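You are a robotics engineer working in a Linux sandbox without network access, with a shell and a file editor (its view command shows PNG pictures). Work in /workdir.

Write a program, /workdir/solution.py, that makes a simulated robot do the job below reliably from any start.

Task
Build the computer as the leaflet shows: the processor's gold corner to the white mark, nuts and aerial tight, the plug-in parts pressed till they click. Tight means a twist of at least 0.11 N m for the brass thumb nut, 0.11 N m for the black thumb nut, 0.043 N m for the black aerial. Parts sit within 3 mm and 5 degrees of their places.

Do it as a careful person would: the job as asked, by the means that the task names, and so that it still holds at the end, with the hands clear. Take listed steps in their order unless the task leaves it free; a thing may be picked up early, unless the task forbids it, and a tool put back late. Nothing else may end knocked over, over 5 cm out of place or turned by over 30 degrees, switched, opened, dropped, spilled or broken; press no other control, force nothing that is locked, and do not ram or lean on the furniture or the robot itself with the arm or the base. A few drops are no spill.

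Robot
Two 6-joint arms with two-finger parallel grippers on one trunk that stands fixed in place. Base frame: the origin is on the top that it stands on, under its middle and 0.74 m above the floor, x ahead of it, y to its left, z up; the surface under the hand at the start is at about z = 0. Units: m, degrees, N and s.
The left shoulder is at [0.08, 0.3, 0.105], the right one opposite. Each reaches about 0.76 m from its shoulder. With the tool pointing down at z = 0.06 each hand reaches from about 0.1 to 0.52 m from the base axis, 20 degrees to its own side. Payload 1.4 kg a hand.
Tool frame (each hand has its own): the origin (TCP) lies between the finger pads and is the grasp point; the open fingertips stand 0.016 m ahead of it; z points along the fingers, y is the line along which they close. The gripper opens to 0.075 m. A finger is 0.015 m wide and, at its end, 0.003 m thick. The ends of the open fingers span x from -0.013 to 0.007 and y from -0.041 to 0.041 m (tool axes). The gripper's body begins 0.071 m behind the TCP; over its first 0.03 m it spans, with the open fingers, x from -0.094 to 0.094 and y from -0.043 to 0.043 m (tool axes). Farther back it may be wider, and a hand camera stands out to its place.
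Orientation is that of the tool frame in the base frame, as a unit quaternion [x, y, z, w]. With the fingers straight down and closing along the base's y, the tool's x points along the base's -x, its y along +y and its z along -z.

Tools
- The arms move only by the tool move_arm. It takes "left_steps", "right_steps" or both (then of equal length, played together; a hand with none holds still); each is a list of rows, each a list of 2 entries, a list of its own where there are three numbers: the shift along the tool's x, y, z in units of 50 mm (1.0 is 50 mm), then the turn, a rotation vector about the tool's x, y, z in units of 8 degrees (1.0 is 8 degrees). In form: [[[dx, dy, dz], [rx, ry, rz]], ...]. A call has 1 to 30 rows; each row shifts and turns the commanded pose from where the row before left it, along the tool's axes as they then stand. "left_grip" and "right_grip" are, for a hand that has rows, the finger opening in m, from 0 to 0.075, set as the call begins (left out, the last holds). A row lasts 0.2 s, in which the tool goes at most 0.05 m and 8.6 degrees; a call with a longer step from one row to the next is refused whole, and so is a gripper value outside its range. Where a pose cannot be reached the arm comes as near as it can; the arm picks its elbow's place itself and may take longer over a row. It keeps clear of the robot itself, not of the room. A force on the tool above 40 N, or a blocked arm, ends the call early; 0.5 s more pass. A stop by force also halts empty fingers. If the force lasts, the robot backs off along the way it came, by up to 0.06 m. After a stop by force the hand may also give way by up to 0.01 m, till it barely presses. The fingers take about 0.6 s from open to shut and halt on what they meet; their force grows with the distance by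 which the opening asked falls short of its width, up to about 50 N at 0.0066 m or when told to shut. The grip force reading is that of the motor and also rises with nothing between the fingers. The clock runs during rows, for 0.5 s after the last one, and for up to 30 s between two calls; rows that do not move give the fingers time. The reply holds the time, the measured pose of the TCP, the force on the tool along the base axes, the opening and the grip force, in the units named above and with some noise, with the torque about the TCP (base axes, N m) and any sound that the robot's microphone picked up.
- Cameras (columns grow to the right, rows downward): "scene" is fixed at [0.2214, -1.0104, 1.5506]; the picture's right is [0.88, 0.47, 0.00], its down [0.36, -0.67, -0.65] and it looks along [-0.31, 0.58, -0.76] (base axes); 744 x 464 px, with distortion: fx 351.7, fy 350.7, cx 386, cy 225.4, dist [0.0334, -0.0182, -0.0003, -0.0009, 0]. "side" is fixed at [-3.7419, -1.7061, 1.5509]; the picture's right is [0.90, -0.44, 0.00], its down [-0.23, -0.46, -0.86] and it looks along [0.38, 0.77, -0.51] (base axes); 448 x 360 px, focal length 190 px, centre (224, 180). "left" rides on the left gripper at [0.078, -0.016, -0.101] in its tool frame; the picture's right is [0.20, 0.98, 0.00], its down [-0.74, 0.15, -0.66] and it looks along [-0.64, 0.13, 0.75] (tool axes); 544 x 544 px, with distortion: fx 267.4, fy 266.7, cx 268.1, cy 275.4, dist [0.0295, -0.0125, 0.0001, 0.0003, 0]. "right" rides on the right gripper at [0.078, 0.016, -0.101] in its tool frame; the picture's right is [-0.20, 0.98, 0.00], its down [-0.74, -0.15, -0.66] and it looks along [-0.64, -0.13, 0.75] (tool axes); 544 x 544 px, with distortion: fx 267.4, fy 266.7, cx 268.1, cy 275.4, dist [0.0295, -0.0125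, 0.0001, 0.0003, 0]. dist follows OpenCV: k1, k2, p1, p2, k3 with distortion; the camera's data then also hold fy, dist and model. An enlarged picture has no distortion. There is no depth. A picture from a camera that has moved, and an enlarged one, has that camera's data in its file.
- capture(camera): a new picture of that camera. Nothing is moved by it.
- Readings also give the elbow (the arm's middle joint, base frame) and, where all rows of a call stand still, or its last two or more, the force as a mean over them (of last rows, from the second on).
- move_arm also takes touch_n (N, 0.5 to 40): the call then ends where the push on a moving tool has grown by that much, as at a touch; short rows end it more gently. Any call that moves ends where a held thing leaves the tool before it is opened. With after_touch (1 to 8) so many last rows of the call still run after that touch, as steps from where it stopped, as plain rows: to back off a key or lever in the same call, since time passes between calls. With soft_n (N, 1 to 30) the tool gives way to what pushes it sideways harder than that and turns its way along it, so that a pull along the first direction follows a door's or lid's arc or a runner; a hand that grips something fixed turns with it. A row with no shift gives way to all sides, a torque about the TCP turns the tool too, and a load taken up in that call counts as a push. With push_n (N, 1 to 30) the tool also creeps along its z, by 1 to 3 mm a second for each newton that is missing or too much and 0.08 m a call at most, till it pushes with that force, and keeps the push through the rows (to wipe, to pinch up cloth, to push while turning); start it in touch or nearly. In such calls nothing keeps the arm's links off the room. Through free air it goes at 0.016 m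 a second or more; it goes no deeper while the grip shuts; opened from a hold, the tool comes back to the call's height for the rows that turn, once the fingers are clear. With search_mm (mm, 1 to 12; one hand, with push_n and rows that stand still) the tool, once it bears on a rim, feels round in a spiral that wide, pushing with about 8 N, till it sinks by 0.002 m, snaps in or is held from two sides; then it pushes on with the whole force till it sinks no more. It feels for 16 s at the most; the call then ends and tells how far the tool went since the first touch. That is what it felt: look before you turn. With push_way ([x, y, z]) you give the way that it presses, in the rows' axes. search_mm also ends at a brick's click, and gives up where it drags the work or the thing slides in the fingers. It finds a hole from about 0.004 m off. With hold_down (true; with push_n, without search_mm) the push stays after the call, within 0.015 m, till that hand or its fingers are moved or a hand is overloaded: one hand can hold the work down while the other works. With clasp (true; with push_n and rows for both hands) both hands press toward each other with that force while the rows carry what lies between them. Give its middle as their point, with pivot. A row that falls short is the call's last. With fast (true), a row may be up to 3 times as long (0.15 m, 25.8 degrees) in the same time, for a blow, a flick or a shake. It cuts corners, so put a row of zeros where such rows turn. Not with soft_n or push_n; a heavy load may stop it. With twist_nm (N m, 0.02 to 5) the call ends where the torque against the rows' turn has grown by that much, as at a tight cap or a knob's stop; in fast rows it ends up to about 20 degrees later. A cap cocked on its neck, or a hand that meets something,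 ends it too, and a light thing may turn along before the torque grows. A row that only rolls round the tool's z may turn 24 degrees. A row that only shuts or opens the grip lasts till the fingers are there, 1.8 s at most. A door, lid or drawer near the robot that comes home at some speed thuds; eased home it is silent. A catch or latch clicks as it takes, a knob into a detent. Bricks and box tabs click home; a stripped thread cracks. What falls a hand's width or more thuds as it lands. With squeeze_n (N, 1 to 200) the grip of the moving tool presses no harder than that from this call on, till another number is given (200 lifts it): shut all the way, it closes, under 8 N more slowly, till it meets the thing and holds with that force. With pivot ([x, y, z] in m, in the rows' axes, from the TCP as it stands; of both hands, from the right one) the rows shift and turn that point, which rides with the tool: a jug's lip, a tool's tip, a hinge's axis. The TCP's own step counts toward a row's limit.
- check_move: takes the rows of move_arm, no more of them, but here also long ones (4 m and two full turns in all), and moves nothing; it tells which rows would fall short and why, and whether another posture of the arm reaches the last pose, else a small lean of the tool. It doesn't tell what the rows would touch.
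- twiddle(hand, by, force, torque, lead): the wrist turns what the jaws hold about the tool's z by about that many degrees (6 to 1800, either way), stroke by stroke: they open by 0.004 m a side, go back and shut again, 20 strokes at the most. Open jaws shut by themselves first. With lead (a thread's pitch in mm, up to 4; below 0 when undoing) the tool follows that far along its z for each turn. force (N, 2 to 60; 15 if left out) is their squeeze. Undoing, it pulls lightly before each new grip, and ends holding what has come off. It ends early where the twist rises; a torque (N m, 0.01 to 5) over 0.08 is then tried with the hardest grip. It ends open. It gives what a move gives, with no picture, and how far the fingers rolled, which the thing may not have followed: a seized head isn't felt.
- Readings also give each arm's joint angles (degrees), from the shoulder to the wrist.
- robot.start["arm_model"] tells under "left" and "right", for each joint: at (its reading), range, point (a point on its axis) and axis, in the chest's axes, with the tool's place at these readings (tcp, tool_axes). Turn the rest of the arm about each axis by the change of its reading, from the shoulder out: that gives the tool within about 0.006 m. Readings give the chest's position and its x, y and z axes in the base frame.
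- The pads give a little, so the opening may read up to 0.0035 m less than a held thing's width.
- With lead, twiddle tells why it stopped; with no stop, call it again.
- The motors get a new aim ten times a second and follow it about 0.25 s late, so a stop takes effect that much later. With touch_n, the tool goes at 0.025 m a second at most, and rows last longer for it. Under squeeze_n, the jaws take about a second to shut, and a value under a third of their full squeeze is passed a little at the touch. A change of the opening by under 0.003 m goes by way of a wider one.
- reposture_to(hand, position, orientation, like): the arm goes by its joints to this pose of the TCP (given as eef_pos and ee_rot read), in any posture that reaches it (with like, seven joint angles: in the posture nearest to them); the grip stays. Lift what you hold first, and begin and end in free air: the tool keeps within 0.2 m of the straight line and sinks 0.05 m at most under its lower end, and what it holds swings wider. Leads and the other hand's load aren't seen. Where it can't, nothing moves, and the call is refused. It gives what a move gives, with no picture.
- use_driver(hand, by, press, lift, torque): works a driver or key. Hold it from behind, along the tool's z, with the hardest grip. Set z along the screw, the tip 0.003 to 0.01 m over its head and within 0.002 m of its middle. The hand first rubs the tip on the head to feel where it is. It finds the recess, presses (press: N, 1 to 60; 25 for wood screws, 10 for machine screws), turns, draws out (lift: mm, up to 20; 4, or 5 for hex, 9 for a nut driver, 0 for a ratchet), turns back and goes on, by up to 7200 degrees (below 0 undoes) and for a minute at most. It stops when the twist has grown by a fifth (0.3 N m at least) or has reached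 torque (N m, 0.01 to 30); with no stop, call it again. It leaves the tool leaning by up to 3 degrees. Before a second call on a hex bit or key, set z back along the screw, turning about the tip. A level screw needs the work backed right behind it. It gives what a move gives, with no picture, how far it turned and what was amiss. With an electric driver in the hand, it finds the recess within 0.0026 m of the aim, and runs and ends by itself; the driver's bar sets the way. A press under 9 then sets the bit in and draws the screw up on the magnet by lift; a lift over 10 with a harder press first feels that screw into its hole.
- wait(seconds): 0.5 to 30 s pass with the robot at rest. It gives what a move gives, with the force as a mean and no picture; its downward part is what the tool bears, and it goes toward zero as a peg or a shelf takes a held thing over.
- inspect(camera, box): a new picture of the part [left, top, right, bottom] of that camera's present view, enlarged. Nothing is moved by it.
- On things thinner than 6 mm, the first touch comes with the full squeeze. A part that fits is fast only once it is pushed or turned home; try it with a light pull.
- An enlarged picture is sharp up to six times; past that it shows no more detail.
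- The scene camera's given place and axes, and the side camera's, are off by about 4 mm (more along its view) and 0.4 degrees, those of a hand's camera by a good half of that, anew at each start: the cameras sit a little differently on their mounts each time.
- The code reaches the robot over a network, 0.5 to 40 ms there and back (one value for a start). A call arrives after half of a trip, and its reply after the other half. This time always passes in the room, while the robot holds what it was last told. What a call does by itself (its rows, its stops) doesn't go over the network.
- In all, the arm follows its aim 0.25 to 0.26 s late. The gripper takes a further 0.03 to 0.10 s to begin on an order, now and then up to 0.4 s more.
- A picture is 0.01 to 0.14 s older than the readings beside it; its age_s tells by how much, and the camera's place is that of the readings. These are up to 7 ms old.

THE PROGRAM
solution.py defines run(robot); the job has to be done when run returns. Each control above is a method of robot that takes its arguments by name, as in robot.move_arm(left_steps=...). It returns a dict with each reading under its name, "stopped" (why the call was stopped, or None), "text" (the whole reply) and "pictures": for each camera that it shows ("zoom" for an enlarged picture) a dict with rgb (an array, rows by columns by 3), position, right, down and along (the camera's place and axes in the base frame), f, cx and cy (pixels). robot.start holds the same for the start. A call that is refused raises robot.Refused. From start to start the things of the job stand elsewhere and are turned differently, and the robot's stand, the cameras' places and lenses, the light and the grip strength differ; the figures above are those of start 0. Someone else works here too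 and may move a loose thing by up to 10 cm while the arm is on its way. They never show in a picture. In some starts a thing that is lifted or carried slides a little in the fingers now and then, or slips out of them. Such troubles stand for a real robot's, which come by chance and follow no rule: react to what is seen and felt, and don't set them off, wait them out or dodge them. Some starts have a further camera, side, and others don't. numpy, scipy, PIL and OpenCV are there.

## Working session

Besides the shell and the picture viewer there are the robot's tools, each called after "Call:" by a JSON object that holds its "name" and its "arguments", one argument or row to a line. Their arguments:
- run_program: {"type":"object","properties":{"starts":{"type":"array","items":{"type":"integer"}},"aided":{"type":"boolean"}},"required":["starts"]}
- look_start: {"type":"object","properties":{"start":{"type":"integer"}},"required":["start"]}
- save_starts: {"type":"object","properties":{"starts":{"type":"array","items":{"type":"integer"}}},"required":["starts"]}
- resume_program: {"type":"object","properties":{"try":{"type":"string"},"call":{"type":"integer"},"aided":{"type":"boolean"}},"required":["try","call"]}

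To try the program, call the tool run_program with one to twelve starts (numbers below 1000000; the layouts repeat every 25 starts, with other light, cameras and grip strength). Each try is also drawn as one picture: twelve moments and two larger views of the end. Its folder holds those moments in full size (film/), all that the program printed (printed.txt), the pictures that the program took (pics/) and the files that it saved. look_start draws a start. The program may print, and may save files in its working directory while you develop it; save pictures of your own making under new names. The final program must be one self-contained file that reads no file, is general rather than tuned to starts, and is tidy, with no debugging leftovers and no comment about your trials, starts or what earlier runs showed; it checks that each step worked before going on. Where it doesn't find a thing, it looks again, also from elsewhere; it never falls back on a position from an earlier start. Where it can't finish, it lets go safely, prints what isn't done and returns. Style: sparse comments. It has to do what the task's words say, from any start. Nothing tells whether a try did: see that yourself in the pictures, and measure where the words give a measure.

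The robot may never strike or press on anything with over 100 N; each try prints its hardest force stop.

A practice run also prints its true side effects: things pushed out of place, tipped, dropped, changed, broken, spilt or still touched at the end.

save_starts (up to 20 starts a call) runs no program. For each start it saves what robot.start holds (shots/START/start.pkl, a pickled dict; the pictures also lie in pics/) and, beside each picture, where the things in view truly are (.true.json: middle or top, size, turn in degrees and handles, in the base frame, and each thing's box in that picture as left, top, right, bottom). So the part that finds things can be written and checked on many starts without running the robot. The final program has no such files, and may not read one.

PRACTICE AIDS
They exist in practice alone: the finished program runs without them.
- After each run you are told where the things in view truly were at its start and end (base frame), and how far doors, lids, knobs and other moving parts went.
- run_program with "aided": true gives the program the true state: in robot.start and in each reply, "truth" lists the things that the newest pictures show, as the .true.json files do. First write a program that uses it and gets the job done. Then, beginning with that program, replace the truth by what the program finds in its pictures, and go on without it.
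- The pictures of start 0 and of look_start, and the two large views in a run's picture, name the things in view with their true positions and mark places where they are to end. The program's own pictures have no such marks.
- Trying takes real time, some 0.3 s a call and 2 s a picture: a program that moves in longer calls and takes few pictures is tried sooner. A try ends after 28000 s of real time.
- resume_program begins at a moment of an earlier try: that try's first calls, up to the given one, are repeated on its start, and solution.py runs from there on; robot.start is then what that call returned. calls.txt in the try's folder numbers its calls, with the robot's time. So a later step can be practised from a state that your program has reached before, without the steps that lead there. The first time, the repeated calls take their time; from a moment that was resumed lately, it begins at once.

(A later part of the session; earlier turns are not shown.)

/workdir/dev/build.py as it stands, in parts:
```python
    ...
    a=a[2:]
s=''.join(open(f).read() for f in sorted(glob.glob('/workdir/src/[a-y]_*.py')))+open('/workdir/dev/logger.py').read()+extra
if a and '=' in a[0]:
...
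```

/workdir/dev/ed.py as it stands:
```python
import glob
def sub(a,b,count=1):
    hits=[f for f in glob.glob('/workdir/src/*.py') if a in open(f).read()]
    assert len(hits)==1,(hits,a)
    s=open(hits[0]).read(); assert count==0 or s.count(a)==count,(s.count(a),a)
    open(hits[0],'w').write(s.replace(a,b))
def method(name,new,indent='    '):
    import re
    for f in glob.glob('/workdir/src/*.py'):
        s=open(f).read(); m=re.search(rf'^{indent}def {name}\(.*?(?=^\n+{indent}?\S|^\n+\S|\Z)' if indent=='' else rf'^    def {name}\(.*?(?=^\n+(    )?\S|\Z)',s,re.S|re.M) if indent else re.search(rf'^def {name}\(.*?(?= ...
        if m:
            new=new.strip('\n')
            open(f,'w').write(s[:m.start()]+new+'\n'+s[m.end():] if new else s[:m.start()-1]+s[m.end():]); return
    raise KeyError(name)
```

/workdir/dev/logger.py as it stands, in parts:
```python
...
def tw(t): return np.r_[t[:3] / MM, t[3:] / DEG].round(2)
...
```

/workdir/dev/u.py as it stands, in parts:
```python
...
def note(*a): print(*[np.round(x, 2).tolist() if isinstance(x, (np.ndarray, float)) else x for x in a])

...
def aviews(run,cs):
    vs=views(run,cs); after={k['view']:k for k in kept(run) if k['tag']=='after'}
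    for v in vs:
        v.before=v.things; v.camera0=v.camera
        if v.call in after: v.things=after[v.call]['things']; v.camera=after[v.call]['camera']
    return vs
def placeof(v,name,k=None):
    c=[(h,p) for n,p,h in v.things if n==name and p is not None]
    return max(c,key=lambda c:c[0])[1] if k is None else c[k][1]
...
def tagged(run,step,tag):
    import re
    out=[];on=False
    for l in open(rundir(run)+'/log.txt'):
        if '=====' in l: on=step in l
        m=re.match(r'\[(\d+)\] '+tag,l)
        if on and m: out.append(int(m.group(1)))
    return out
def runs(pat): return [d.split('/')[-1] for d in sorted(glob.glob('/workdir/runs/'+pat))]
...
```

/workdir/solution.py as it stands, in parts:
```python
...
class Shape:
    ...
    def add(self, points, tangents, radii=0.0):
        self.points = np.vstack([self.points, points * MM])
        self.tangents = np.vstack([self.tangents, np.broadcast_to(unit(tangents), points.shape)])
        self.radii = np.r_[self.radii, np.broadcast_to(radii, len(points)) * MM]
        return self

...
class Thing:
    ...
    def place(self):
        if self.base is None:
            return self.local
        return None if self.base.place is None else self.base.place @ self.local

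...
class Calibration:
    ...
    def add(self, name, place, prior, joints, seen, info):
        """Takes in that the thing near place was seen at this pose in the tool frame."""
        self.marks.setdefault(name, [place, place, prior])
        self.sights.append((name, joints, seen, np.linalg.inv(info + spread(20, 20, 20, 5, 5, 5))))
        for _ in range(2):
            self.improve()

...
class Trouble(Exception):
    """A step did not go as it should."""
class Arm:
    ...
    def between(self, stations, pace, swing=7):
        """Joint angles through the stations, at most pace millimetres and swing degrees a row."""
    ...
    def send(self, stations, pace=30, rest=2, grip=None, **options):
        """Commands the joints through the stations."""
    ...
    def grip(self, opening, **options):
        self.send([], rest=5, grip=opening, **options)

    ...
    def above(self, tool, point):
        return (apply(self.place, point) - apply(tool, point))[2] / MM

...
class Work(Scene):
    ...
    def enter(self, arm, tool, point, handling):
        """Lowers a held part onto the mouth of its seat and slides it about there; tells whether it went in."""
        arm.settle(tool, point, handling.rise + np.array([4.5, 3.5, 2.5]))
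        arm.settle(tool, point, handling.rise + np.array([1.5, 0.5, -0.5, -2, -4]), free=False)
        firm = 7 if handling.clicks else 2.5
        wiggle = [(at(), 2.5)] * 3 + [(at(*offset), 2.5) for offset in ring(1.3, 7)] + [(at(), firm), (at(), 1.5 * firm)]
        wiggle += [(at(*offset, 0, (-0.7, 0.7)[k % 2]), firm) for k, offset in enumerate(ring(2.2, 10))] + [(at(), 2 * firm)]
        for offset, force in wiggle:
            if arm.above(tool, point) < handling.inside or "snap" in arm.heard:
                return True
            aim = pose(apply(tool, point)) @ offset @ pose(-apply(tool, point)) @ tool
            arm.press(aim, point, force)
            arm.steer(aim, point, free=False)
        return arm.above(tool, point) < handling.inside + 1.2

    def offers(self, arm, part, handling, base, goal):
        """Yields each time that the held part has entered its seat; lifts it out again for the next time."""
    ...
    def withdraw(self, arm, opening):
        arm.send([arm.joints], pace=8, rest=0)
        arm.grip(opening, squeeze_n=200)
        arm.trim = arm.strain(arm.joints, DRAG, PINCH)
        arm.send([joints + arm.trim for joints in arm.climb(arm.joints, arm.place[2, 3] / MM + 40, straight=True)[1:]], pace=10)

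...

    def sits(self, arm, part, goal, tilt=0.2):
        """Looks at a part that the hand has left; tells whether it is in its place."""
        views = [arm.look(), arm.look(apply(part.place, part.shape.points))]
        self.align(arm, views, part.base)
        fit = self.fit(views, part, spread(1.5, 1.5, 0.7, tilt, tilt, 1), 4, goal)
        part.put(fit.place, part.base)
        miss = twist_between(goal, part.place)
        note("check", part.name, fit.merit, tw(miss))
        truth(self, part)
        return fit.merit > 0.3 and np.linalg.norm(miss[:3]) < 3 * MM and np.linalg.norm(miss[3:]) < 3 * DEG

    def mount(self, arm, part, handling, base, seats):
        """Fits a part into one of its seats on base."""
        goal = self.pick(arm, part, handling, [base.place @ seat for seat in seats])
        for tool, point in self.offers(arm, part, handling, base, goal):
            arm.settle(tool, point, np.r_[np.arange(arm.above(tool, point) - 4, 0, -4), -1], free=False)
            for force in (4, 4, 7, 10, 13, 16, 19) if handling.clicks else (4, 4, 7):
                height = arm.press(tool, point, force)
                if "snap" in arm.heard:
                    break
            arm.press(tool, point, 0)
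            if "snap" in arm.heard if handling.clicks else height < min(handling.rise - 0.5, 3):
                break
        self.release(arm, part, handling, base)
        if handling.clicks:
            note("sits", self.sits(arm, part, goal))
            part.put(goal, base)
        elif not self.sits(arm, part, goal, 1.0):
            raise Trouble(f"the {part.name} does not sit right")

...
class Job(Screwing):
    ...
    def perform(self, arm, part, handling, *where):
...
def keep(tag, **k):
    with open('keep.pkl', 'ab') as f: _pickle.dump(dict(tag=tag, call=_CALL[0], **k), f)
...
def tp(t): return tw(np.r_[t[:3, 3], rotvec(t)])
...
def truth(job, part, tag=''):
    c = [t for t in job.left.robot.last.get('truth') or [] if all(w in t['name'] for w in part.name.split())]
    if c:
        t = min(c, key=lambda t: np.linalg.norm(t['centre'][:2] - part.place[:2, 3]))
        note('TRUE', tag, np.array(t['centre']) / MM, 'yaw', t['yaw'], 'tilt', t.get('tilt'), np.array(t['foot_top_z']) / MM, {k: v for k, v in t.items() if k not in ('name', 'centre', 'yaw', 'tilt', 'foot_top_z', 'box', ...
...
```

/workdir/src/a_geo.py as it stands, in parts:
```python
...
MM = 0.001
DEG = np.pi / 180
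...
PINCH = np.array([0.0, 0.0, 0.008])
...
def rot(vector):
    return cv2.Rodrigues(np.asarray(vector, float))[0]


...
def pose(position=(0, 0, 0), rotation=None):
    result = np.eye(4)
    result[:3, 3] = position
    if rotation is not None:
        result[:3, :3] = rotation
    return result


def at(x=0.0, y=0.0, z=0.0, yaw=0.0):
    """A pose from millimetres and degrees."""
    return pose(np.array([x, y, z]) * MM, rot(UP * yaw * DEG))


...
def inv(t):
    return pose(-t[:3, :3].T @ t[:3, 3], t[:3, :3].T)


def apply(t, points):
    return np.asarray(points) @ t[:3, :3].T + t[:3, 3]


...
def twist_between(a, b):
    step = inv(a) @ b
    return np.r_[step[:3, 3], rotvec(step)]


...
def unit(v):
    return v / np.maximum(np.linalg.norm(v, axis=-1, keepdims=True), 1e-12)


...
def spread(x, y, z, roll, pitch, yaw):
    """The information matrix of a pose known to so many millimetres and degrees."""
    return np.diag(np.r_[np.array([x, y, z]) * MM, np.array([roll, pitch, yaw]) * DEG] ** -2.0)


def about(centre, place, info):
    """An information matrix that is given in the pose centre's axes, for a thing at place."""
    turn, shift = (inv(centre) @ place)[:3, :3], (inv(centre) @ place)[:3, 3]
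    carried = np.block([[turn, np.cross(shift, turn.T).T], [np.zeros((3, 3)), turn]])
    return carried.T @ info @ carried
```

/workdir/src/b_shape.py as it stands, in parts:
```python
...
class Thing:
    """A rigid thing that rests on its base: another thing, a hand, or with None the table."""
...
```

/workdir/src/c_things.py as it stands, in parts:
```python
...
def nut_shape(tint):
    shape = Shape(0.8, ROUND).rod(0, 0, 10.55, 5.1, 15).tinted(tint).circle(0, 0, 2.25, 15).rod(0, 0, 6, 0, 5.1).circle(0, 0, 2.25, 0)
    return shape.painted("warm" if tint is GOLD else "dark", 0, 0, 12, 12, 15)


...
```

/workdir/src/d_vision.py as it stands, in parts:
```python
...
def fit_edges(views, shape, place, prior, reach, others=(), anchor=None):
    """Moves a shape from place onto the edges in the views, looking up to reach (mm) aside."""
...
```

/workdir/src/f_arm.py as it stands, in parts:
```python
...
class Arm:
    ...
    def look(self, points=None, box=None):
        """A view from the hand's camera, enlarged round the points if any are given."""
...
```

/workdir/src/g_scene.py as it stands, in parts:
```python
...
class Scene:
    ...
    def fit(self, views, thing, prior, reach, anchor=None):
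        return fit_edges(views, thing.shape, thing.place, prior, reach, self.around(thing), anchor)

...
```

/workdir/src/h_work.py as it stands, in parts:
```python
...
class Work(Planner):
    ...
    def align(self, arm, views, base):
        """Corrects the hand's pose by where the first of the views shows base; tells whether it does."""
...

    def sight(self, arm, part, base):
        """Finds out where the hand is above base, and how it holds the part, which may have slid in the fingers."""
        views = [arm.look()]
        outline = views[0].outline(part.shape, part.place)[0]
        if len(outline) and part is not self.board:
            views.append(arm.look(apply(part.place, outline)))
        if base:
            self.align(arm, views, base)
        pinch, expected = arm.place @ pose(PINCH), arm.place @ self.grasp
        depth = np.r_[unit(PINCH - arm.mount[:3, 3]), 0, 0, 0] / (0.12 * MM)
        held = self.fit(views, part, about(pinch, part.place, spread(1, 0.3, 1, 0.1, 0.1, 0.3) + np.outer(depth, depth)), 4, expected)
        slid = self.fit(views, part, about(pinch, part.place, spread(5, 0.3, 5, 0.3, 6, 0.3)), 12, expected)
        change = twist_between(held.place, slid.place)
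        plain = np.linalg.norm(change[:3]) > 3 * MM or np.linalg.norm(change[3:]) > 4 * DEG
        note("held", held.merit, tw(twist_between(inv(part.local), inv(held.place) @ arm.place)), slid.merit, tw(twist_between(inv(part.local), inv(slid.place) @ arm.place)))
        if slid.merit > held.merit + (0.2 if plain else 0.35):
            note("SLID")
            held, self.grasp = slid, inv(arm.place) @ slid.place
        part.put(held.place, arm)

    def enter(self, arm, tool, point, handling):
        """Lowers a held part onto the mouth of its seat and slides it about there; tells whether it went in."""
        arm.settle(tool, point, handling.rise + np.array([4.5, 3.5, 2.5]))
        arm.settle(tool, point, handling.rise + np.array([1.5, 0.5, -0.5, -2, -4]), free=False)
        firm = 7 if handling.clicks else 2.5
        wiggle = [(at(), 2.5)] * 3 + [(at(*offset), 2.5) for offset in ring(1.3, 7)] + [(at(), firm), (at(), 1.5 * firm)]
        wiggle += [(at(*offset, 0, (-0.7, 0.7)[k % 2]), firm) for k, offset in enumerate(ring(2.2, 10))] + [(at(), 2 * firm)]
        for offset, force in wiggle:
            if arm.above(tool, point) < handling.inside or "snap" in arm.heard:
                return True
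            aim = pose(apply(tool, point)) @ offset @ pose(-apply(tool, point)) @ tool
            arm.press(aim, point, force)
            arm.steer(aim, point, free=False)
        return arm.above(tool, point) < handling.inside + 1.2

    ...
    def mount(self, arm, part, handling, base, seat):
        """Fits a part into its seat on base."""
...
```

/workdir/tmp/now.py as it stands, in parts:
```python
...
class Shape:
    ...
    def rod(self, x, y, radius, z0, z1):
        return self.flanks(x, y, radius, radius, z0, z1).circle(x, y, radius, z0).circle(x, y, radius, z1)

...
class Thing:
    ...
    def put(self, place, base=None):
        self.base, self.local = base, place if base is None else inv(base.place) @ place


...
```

```bash
cd /workdir; cat > /tmp/e.py <<'E'
import sys; sys.path.insert(0,'/workdir/dev')
from ed import *
method('sight','''    def sight(self, arm, part, base):
        """Finds out where the hand is above base, and how it holds the part, which may have slid in the fingers."""
        views = [arm.look()]
        outline = views[0].outline(part.shape, part.place)[0]
        if len(outline) and part is not self.board:
            views.append(arm.look(apply(part.place, outline)))
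        if base:
            self.align(arm, views, base)
        part.local, pinch, ray = self.grasp, arm.place @ pose(PINCH), unit(PINCH - arm.mount[:3, 3])
        depth = np.r_[ray, 0, 0, 0] / (0.12 * MM)
        held = self.fit(views, part, about(pinch, part.place, spread(1, 0.3, 1, 0.1, 0.1, 0.3) + np.outer(depth, depth)), 4)
        slid = self.fit(views, part, about(pinch, part.place, spread(5, 0.3, 5, 0.3, 6, 0.3)), 12)
        shift, turn = np.split(twist_between(pinch, slid.place @ inv(part.place) @ pinch), 2)
        size = np.linalg.norm([np.cross(shift, ray) / (2 * MM), shift / (4 * MM), turn / (4 * DEG)], axis=1).max()
        note("held", held.merit, tw(twist_between(pinch, held.place @ inv(part.place) @ pinch)), slid.merit, tw(np.r_[shift, turn]), "SLID" * bool(1 < size < 5 and slid.merit > held.merit + 0.04 * (1 + size)))
        part.put(slid.place if 1 < size < 5 and slid.merit > held.merit + 0.04 * (1 + size) else held.place, arm)
''')
sub("rod(0, 0, 10.55, 5.1, 15)","rod(0, 0, 10.6, 5.1, 15)")
sub("+ [(at(), firm), (at(), 1.5 * firm)]","+ [(at(), k * firm) for k in (1, 1.5, 2)]")
E
python /tmp/e.py; grep -n "anchor" src/*.py | head; for s in 2 42 44; do sed -n '/===== processor/,/===== heat/p' runs/022_start$s/log.txt | sed -n '/TRUE/,$p' | cut -c1-100 | awk 'NR<14 || NR>29'; done
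```

```text
src/d_vision.py:118:def fit_edges(views, shape, place, prior, reach, others=(), anchor=None):
src/d_vision.py:120:    anchor = place if anchor is None else anchor
src/d_vision.py:134:        back, twists = twist_between(place, anchor), np.zeros((1, 6))
src/e_chain.py:102:        for name, (place, anchor, prior) in self.marks.items():
src/e_chain.py:104:            pull[spans[name]] = prior @ twist_between(place, anchor)
src/g_scene.py:40:    def fit(self, views, thing, prior, reach, anchor=None):
src/g_scene.py:41:        return fit_edges(views, thing.shape, thing.place, prior, reach, self.around(thing), anchor)
[445] TRUE  (349 84 35) yaw -90.0 tilt 1 (33 38) 
[446] >> move_arm 653.8 None stops so far: 1, the hardest at 40 N
[446]   settle 7.0 (-0.13 1.37 -0.28) (0.51 0.03 0.33) (0.2 -0.6 0.2)
[447] >> move_arm 654.8 None stops so far: 1, the hardest at 40 N
[447]   settle 6.0 (-0.86 0.11 -0.81) (0.53 -0.08 -0.01) (-3.8 3.4 -1.7)
[448] >> move_arm 655.7 None stops so far: 1, the hardest at 40 N
[448]   settle 5.0 (-0.72 0.22 -0.41) (0.53 0.15 -0.01) (0.6 1.3 1)
[449] >> move_arm 656.6 None stops so far: 1, the hardest at 40 N
[449]   settle 4.0 (-0.31 -0.16 -0.61) (0.53 0.15 -0.01) (-0.5 0.7 -0.2)
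[450] >> move_arm 657.6 None stops so far: 1, the hardest at 40 N
[450]   settle 3.0 (0.83 -0.54 -0.4) (0.54 0.03 -0.13) (-0.1 0.9 0)
[451] >> move_arm 658.6 None stops so far: 1, the hardest at 40 N
[451]   settle 2.0 (0.73 -0.97 0.28) (0.42 0.03 -0.13) (0.2 1 0.6)
[460] >> move_arm 667.2 None stops so far: 1, the hardest at 40 N
[460]   press 2.5 (1.13 -0.45 1.17) (-0.13 -0.9 -0.16) (2.2 -2 4.8)
[461] >> move_arm 668.1 None stops so far: 1, the hardest at 40 N
[461]   press 2.5 (0.94 0.38 1.07) (-0.13 -0.9 -0.27) (3 -1.5 4.9)
[462] >> move_arm 669.1 None stops so far: 1, the hardest at 40 N
[462]   press 2.5 (0.06 1.08 1.17) (-0.13 -0.9 -0.27) (1.6 0.5 3.7)
[463] >> move_arm 670.0 None stops so far: 1, the hardest at 40 N
[463]   press 2.5 (-0.83 0.84 1.17) (-0.14 -1.02 0.07) (1.9 -1 3.4)
[464] >> move_arm 671.0 None stops so far: 1, the hardest at 40 N
[464]   press 2.5 (-0.02 -0.18 1.17) (-0.14 -1.02 0.07) (2.3 -0.8 4)
[465] >> move_arm 671.9 None stops so far: 1, the hardest at 40 N
[465]   press 3.75 (-0.12 -0.14 0.88) (-0.02 -1.01 0.07) (0.8 0.3 4.3)
[466] >> move_arm 672.9 None stops so far: 1, the hardest at 40 N
[466]   press 2.5 (-1.79 0.34 0.99) (-0.02 -0.66 0.32) (-1.1 1.1 3.1)
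[467] >> move_arm 673.9 None stops so far: 1, the hardest at 40 N
[467]   press 2.5 (-1.03 -0.52 1.1) (0.08 -0.55 -0.5) (-2.3 0.5 2.8)
[468] >> move_arm 674.8 None stops so far: 1, the hardest at 40 N
[468]   press 2.5 (-0.03 -1.32 1.1) (0.09 -0.43 0.44) (-1.3 1.5 1.9)
[469] >> move_arm 675.8 None stops so far: 1, the hardest at 40 N
[469]   press 2.5 (1.28 -1.55 1.39) (-0.04 -0.79 -0.28) (6.4 -4.4 5.1)
[470] >> move_arm 676.7 None stops so far: 1, the hardest at 40 N
[470]   press 2.5 (2.13 -0.98 1.28) (-0.15 -0.9 0.77) (2.7 -1.4 3.5)
[471] >> move_arm 677.6 None stops so far: 1, the hardest at 40 N
[471]   press 2.5 (2.3 0.16 1.37) (-0.36 -1.14 -0.53) (2.9 -2 4.1)
[472] >> move_arm 678.6 None stops so far: 1, the hardest at 40 N
[472]   press 2.5 (1.16 0.79 1.46) (-0.25 -1.36 0.65) (2.3 0.1 3.8)
[473] >> move_arm 679.6 None stops so far: 1, the hardest at 40 N
[473]   press 2.5 (0.17 1.79 1.28) (0.11 -1.47 -0.4) (0.3 -0.3 3.3)
[474] >> move_arm 680.5 None stops so far: 1, the hardest at 40 N
[474]   press 2.5 (-1.04 1.37 1.27) (0.11 -1.12 0.32) (1 0.1 3.2)
[475] >> move_arm 681.5 None stops so far: 1, the hardest at 40 N
[475]   press 2.5 (-1.75 0.73 1.38) (0.32 -0.78 -0.61) (2.1 -0.2 3.7)
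[476] >> move_arm 682.6 None stops so far: 1, the hardest at 40 N
[476]   press 5.0 (-0.07 -0.51 0.98) (0.11 -1.12 -0.15) (1.5 -0.8 7.4)
[477] >> move_arm 683.8 None stops so far: 1, the hardest at 40 N
[477]   settle -1.0 (-0.21 -0.24 2.46) (-0.01 -1.13 -0.04) (2.1 -0.1 2.5)
[478] >> move_arm 684.9 None stops so far: 1, the hardest at 40 N
[478]   press 4 (0.06 0.09 1.18) (0.1 -1.01 -0.04) (0 0.4 4.4)
[479] >> move_arm 685.9 None stops so far: 1, the hardest at 40 N
[479]   press 4 (0.06 0.1 1.08) (0.1 -1.01 -0.04) (0.9 -0.7 4.1)
[480] >> move_arm 687.0 None stops so far: 1, the hardest at 40 N
[480]   press 7 (0.36 0.47 0.6) (0.33 -1.01 -0.03) (-1.2 0.6 6.6)
[481] >> move_arm 688.6 None stops so far: 1, the hardest at 40 N
[481]   press 0 (0.39 0.35 1.58) (-0.03 -0.78 0.07) (2.4 -2 1.1)
[482] >> move_arm 689.4 None stops so far: 1, the hardest at 40 N
[483] >> move_arm 690.9 None stops so far: 1, the hardest at 40 N
[484] >> move_arm 693.1 None stops so far: 1, the hardest at 40 N
[486] base 0.71 0.72 (1.26 -1.45 0.14 -0.03 -0.03 0.27)
[486] check processor 0.6 (0.18 0.24 0.02 -0.49 -0.23 -0.46)
[486] TRUE  (349 83 27) yaw -90.0 tilt 0 (25 29) 
[486] ===== heat sink 693.1
[429] TRUE  (349 82 34) yaw -90.0 tilt 1 (32 37) 
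[430]   settle 7.0 (-0.56 0.3 -0.57) (0.44 0.1 0.02) (1.8 -0.4 -0.8)
[431]   settle 6.0 (-0.15 0.41 -0.06) (0.44 0.1 0.13) (-0.4 -0.4 0)
[432]   settle 5.0 (0.05 0.28 0.95) (0.32 0.1 0.12) (-1 0.8 -0.7)
[433]   settle 4.0 (1.09 -0.31 0.07) (0.32 -0.02 0.12) (0.2 0.2 0.7)
[434]   settle 3.0 (0.07 0.14 -0.66) (0.44 0.1 0.13) (1 -0.1 0)
[435]   settle 2.0 (0.07 0.14 0.34) (0.44 0.1 0.13) (2.3 -1 0.9)
[436]   settle 0.5 (0.07 0.04 1.74) (0.44 0.1 0.13) (2.3 -1.3 3)
[437]   settle -1.5 (-0.02 0.02 3.64) (0.32 0.1 0.12) (3.6 -2.3 4.1)
[438]   press 2.5 (-0.17 -0.17 1.97) (0.44 -0.13 0.02) (0.9 0.8 3.2)
[439]   press 2.5 (-0.17 -0.17 1.97) (0.44 -0.13 0.02) (-0.5 0.3 4)
[440]   press 2.5 (0.03 0.03 2.08) (0.44 -0.13 0.02) (0.4 0.3 3.2)
[441]   press 2.5 (-1.16 0.24 1.98) (0.43 -0.13 0.13) (-2.2 1.3 2.1)
[458]   press 2.5 (-1.15 1.46 2.05) (0.34 -0.59 0.26) (-1.9 1.7 2.2)
[459]   press 2.5 (-1.68 0.68 2.14) (0.31 -0.47 -0.57) (-1.8 1.7 1.9)
[460]   press 5.0 (0.27 -0.44 1.9) (0.66 -0.36 0.03) (-1.1 0.1 4.7)
[461]   settle -1.0 (-0.41 -0.54 3.2) (0.55 -0.36 -0.09) (0.6 0.6 1.3)
[462]   press 4 (-0.21 -0.2 2) (0.66 -0.36 0.03) (-1.3 1.9 4.3)
[463]   press 4 (0 0.08 2.01) (0.55 -0.36 0.03) (-1 -0.3 4.5)
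[464]   press 7 (0.21 0.28 1.81) (0.55 -0.36 0.03) (1.2 0.1 7.3)
[465]   press 0 (-0.2 -0.13 2.3) (0.55 -0.36 -0.09) (-2 1.3 0.2)
[470] base 0.67 0.66 (-0.08 -0.06 -0.01 0.04 0.05 -0.08)
[470] check processor 0.65 (0.81 0.57 -0.86 -0.1 -1.25 -0.85)
[470] TRUE  (351 82 27) yaw -91.0 tilt 0 (25 29) 
[470] ===== heat sink 660.6
[309] TRUE  (349 84 37) yaw -90.0 tilt 1 (35 40) 
[310]   settle 7.0 (-1.3 0.4 0.37) (0.31 0.55 0.12) (-1.4 1.7 -0.8)
[311]   settle 6.0 (-0.56 -0.39 0.77) (0.31 0.43 0.12) (1.2 0 -0.1)
[312]   settle 5.0 (-0.18 -0.08 1.08) (0.31 0.55 -0.11) (-1.8 1.3 -0.9)
[313]   settle 4.0 (0.26 -0.6 1.48) (0.2 0.43 -0.11) (-0.8 1.1 0.6)
[314]   settle 3.0 (0.89 -0.69 1.69) (0.2 0.31 -0.11) (0.5 -0.6 0.5)
[315]   settle 2.0 (0.75 0.01 -0.1) (0.08 0.2 0) (2.4 -1.9 0.6)
[316]   settle 0.5 (0.03 0.05 0.69) (0.2 0.31 -0.11) (0.6 0.9 -0.5)
[317]   settle -1.5 (0.36 0.25 2.49) (0.2 0.2 0) (3.1 -1.6 1.6)
[318]   press 2.5 (1.02 0.63 -0.1) (0.43 -0.03 0.12) (0.8 -0.4 2.5)
[319]   settle -1.0 (-0.23 0 1.1) (0.43 0.09 0.12) (-1.4 1.2 -0.1)
[320]   press 4 (0.08 0.1 -0.3) (0.43 0.09 0.01) (1.7 -0.2 4)
[321]   press 4 (0.18 0.1 -0.3) (0.43 0.09 0.01) (1.6 -0.5 5.3)
```

```bash
cd /workdir; grep RETRY runs/022_start{48,42,2}/log.txt; ./py <<'E'
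np.set_printoptions(precision=1,suppress=True,linewidth=200); R={}
for r in runs('022*'):
    cs=tagged(r,'processor','check')
    if not cs: continue
    vs=aviews(r,[cs[-1]-1,cs[-1]]); v=vs[-1]; vs[0].camera=v.camera
    B=placeof(v,'main board'); G=B@at(0,28,5.3); o=[Thing('b',SHAPES['main board'],local=B)]
    for t in (1,3):
        for k,P in enumerate([G]+[G@pose([0,0,-1.25*MM],rot(np.array(a)*3.8*DEG)) for a in ((1,0,0),(0,1,0),(0,-1,0))]):
            f=fit_edges(vs,SHAPES['processor'],P,spread(1.5,1.5,.7,t,t,1),4,o); R.setdefault((t,k),[]).append(np.linalg.norm(twist_between(P,f.place)[3:5])/DEG)
for k,v in R.items(): print(k,np.array(v))
E
```

```text
runs/022_start48/log.txt:[375] RETRY the processor does not sit right
runs/022_start42/log.txt:[842] RETRY the power supply does not sit right
runs/022_start2/log.txt:[384] RETRY the right arm was stopped
(1, 0) [0.6 1.1 1.3 1.  0.3 1.2 1.4 1.1 0.3 0.3]
(1, 1) [3.2 2.9 2.7 2.7 2.9 2.7 2.8 3.  3.  3.1]
(1, 2) [4.3 4.2 3.9 4.  4.  4.8 4.  4.8 4.1 3.9]
(1, 3) [2.7 1.4 1.5 2.6 2.9 2.5 2.6 2.4 2.6 2.4]
(3, 0) [0.6 1.3 1.4 0.6 0.3 1.3 1.5 1.2 0.4 0.3]
(3, 1) [4.5 4.  3.1 3.2 4.8 4.5 3.2 3.8 4.9 3.8]
(3, 2) [4.8 5.1 5.1 5.  4.7 5.  4.8 5.  4.8 4.7]
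(3, 3) [2.8 2.5 2.5 2.8 3.1 2.6 2.6 2.5 3.1 3. ]
```

```bash
cd /workdir; grep -h -B3 -A0 "RETRY the p" runs/022_start{48,42}/log.txt | cut -c1-150;  sed -n '/===== processor/,/RETRY/p' runs/022_start48/log.txt | sed -n '/TRUE/,$p' | cut -c1-100 | awk 'NR<11 || NR>30' | head -18; sed -n '/===== power/,/RETRY/p' runs/022_start42/log.txt | sed -n '/held/,$p' | cut -c1-130; grep -B6 "RETRY the right" runs/022_start2/log.txt | cut -c1-200
```

```text
[375] base 0.71 0.71 (1.06 -0.53 -0.17 0 0.02 0.09)
[375] check processor 0.55 (0.69 -1.04 0.25 -2.82 -0.83 -1.2)
[375] TRUE  (350 81 29) yaw -92.0 tilt 5 (25 32) 
[375] RETRY the processor does not sit right
--
[842] base 0.69 0.71 (-0.94 0.58 -3.25 -0.22 0.3 0.18)
[842] check power supply 0.79 (0.65 0.36 3.66 -0.03 0.02 -0.22)
[842] TRUE  (392 -99 32) yaw -90.0 tilt 0 (9 54) 
[842] RETRY the power supply does not sit right
[334] TRUE  (350 83 36) yaw -90.0 tilt 2 (33 39) 
[335]   settle 7.0 (-0.5 -0.07 1.18) (0.11 0.3 0.04) (-1.1 0.2 -0.3)
[336]   settle 6.0 (0.66 -0.87 1.5) (0 0.07 0.03) (-0.3 0.3 0.4)
[337]   settle 5.0 (0.35 -0.35 0.91) (0 0.08 0.03) (1.2 -0.9 0.7)
[338]   settle 4.0 (-0.15 -0.52 0.04) (0 0.19 -0.08) (0.4 -0.2 1.1)
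[339]   settle 3.0 (-0.27 0.09 -0.15) (0 0.19 -0.08) (0.3 0.2 0.5)
[340]   settle 2.0 (0.12 0.19 0.15) (0 0.2 -0.08) (-2 1.1 -0.5)
[341]   settle 0.5 (-0.24 -0.35 1.76) (0.12 0.19 -0.2) (1.9 -1.1 2.4)
[342]   settle -1.5 (-0.14 -0.35 3.57) (0.12 0.19 -0.2) (0.8 0.3 3.1)
[343]   press 2.5 (-0.49 -0.62 1.93) (0.13 0.07 -0.2) (0 -0.4 3)
[364]   press 2.5 (-2.38 0.73 1.63) (0.59 0.17 -0.32) (-1.4 3 2.6)
[365]   press 5.0 (-0.07 0.06 1.25) (0.46 0.3 0.27) (-0.9 0.4 5)
[366]   settle -1.0 (-0.33 -0.77 3.02) (0.47 0.18 0.04) (0.6 1.3 2)
[367]   press 4 (-0.33 -0.34 1.55) (0.59 0.18 -0.08) (-0.1 1.1 4.1)
[368]   press 4 (-0.33 -0.34 1.55) (0.59 0.18 -0.08) (-0.4 1.2 4.5)
[369]   press 7 (-0.19 0.2 0.87) (0.47 0.31 -0.07) (0.6 0 7.4)
[370]   press 0 (0.18 -0.36 2.16) (0.35 0.42 -0.19) (2 -0.4 2)
[375] base 0.71 0.71 (1.06 -0.53 -0.17 0 0.02 0.09)
[821] held 0.81 (0.18 0.09 0.25 -0.09 -0.08 -0.33) 0.81 (0.17 0.08 0.26 -0.2 -0.12 -0.33)
[822]   settle 18.5 (0.15 1.81 0.54) (0.48 -0.05 0.17) (0.2 -0.1 -3)
[823]   settle 15.5 (-0.61 0.52 -0.84) (0.38 -0.05 0.05) (1 0.2 -3.1)
[825] base 0.82 0.82 (0.34 0.55 0.68 0.38 -0.11 -0.03)
[825] held 0.68 (-0.02 0.01 0.04 0.11 0.02 -0.06) 0.68 (-0.04 0.01 0.1 0.16 -0.01 -0.05)
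[825] TRUE  (391 -97 44) yaw -90.0 tilt 0 (22 67) 
[826]   settle 14.0 (-0.51 -1.05 -0.45) (0.13 0.07 -0.03) (-1.9 0.2 -4.1)
[827]   settle 13.0 (-0.36 -0.67 -0.72) (0.12 0.18 -0.03) (-2.6 -0.8 -4.1)
[828]   settle 12.0 (-0.15 -0.37 -0.02) (0.12 0.18 -0.03) (-2.5 -1.6 -3.8)
[829]   settle 11.0 (0.44 -0.26 0.99) (0.12 0.18 -0.03) (-2.4 -0.7 -3.6)
[830]   settle 10.0 (1.03 0.51 2.05) (0.12 -0.06 -0.03) (-0.6 -0.6 -2.2)
[831]   press 2.5 (-0.2 0.36 6.78) (0 0.52 0.07) (0.1 0.3 -4.4)
[832]   press 2.5 (-0.24 -0.26 2.71) (0 0.64 0.07) (0.1 1.6 -2.3)
[833]   settle -1.0 (0.64 0.34 2.35) (0.24 0.06 -0.03) (0.5 0.3 -1.8)
[834]   press 4 (0.44 -0.17 0.55) (0.12 -0.05 -0.03) (-0.4 0.1 1)
[835]   press 4 (0.45 0.02 0.45) (0.12 -0.05 -0.03) (-0.3 1.4 1.4)
[836]   press 7 (0.35 -0.19 -0.25) (0.11 -0.05 0.08) (-1.4 -0.1 2.5)
[837]   press 0 (0.72 0.23 1.13) (0.24 -0.05 -0.03) (0.3 1.1 -3.1)
[842] base 0.69 0.71 (-0.94 0.58 -3.25 -0.22 0.3 0.18)
[842] check power supply 0.79 (0.65 0.36 3.66 -0.03 0.02 -0.22)
[842] TRUE  (392 -99 32) yaw -90.0 tilt 0 (9 54) 
[842] RETRY the power supply does not sit right
[379]   stroke -119.91 (0.17 1.85 -0.51) 30.0 (2.9 2 0.8) 0.01
[380]   stroke 119.69 (-1.58 -1.07 -3.43) 19.2 (-4.4 -1.9 3.6) -0.05
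[381]   stroke -119.81 (-0.15 -0.38 -0.32) 30.0 (5 3.1 0.5) 0.06
[382]   stroke 120.14 (-1.97 -1.53 -1.41) 20.4 (2.5 2.9 6.2) -0.06
[383] >> move_arm 570.9 stopped in row 2 (right hand): the force on the tool passed its limit at 40 N (the readings are from after the stop); the commanded pose is now the measured one stops so far: 1
[384] >> reposture_to 571.6 None stops so far: 1, the hardest at 40 N
[384] RETRY the right arm was stopped
```

```bash
cd /workdir; cat > /tmp/e.py <<'E'
import sys; sys.path.insert(0,'/workdir/dev')
from ed import *
method('sits','''    def sits(self, arm, part, goal, tilt=0.2):
        """Looks at a part that the hand has left, if need be again from higher up; tells whether it is in its place."""
        for _ in range(2):
            views = [arm.look(), arm.look(apply(part.place, part.shape.points))]
            self.align(arm, views, part.base)
            fit = self.fit(views, part, spread(1.5, 1.5, 0.7, tilt, tilt, 1), 4, goal)
            part.put(fit.place, part.base)
            miss = twist_between(goal, part.place)
            note("check", part.name, fit.merit, tw(miss))
            truth(self, part)
            if (fit.merit > 0.3 and np.linalg.norm(miss[:3]) < 3 * MM and abs(miss[5]) < 3 * DEG
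                    and np.linalg.norm(miss[3:5]) < min(2.2 * DEG, 2.4 * MM / part.shape.radius)):
                return True
            self.withdraw(arm, arm.opening / MM)
        return False
''')
sub("elif not self.sits(arm, part, goal, 1.0):","elif not self.sits(arm, part, goal, 3):")
sub("        return arm.above(tool, point) < handling.inside + 1.2","        return arm.above(tool, point) < max(handling.inside + 1.2, 3)")
sub("else height < min(handling.rise - 0.5, 3):","else height < 3:")
E
python /tmp/e.py; cat > dev/x_drop.py <<'E'


def _seed(job): return int(abs(job.left.robot.start['pictures']['scene']['position'][0]) * 1e4)
def drop_on_way(job, arm, part, fraction):
    def cut(stations, **k):
        del arm.send
        path = arm.between([arm.command, *stations], 30)
        arm.send(path[:max(2, int(len(path) * fraction))], rest=0)
        note('DROP', part.name, tp(part.place)); keep('drop', name=part.name, place=part.place)
        job.last = part.place
        part.base = part.local = None
        arm.grip(arm.opening / MM + 8, squeeze_n=200)
        raise Trouble(f"the {part.name} was let fall")
    arm.send = cut
def x_drop(job, only=None):
    if 'offers' in job.__dict__: return
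    rng = np.random.default_rng(_seed(job)); offers, perform, dropped = job.offers, job.perform, set()
    def offers2(arm, part, handling, base, goal):
        if part not in dropped and base is not job.stand and (only is None or part in only):
            dropped.add(part); drop_on_way(job, arm, part, rng.uniform(0.15, 0.8))
        return offers(arm, part, handling, base, goal)
    def perform2(arm, part, *a):
        try: perform(arm, part, *a)
        except Trouble as t:
            note('FAILED', str(t)); print('FAILED', t)
            if part is job.board: raise
    job.offers, job.perform = offers2, perform2
def x_heavy(job): x_drop(job, [job.board, job.supply])
def x_light(job): x_drop(job, [t for t in job.things if t is not job.board])
E
python dev/build.py --x dev/x_drop.py 0,11=x_heavy,board,nut_A,nut_B,power 1=x_drop,board,processor,heat,fan,power 2=x_light,board,processor,heat,fan,power 3=x_drop,board,power,first_disk,aerial 4=x_light,board,power,first_disk,aerial 5,6=x_drop,board,power,first_memory,nut_B 7=x_drop,board,power,network,boot 8=x_light,board,power,network,boot =x_drop,board,power,second_disk,nut_A; python dev/lint.py solution.py | head
```

```text
unused local radius in ring
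unused local x in rect
unused local y in rect
unused local dx in rect
unused local dy in rect
unused local z in rect
unused local size in lookalikes
unused local opening in finger_shape
unused local side in finger_shape
unused local opening in finger_blocks
```

```bash
cd /workdir; python dev/lint.py solution.py | grep -v "unused local"; df -h /workdir | tail -1
```

```text
unused: ['t0', 'x_heavy', 'x_light']
self/arm attrs never set: ['__dict__']
/dev/vda        252G  4.4G   77G   6% /
```

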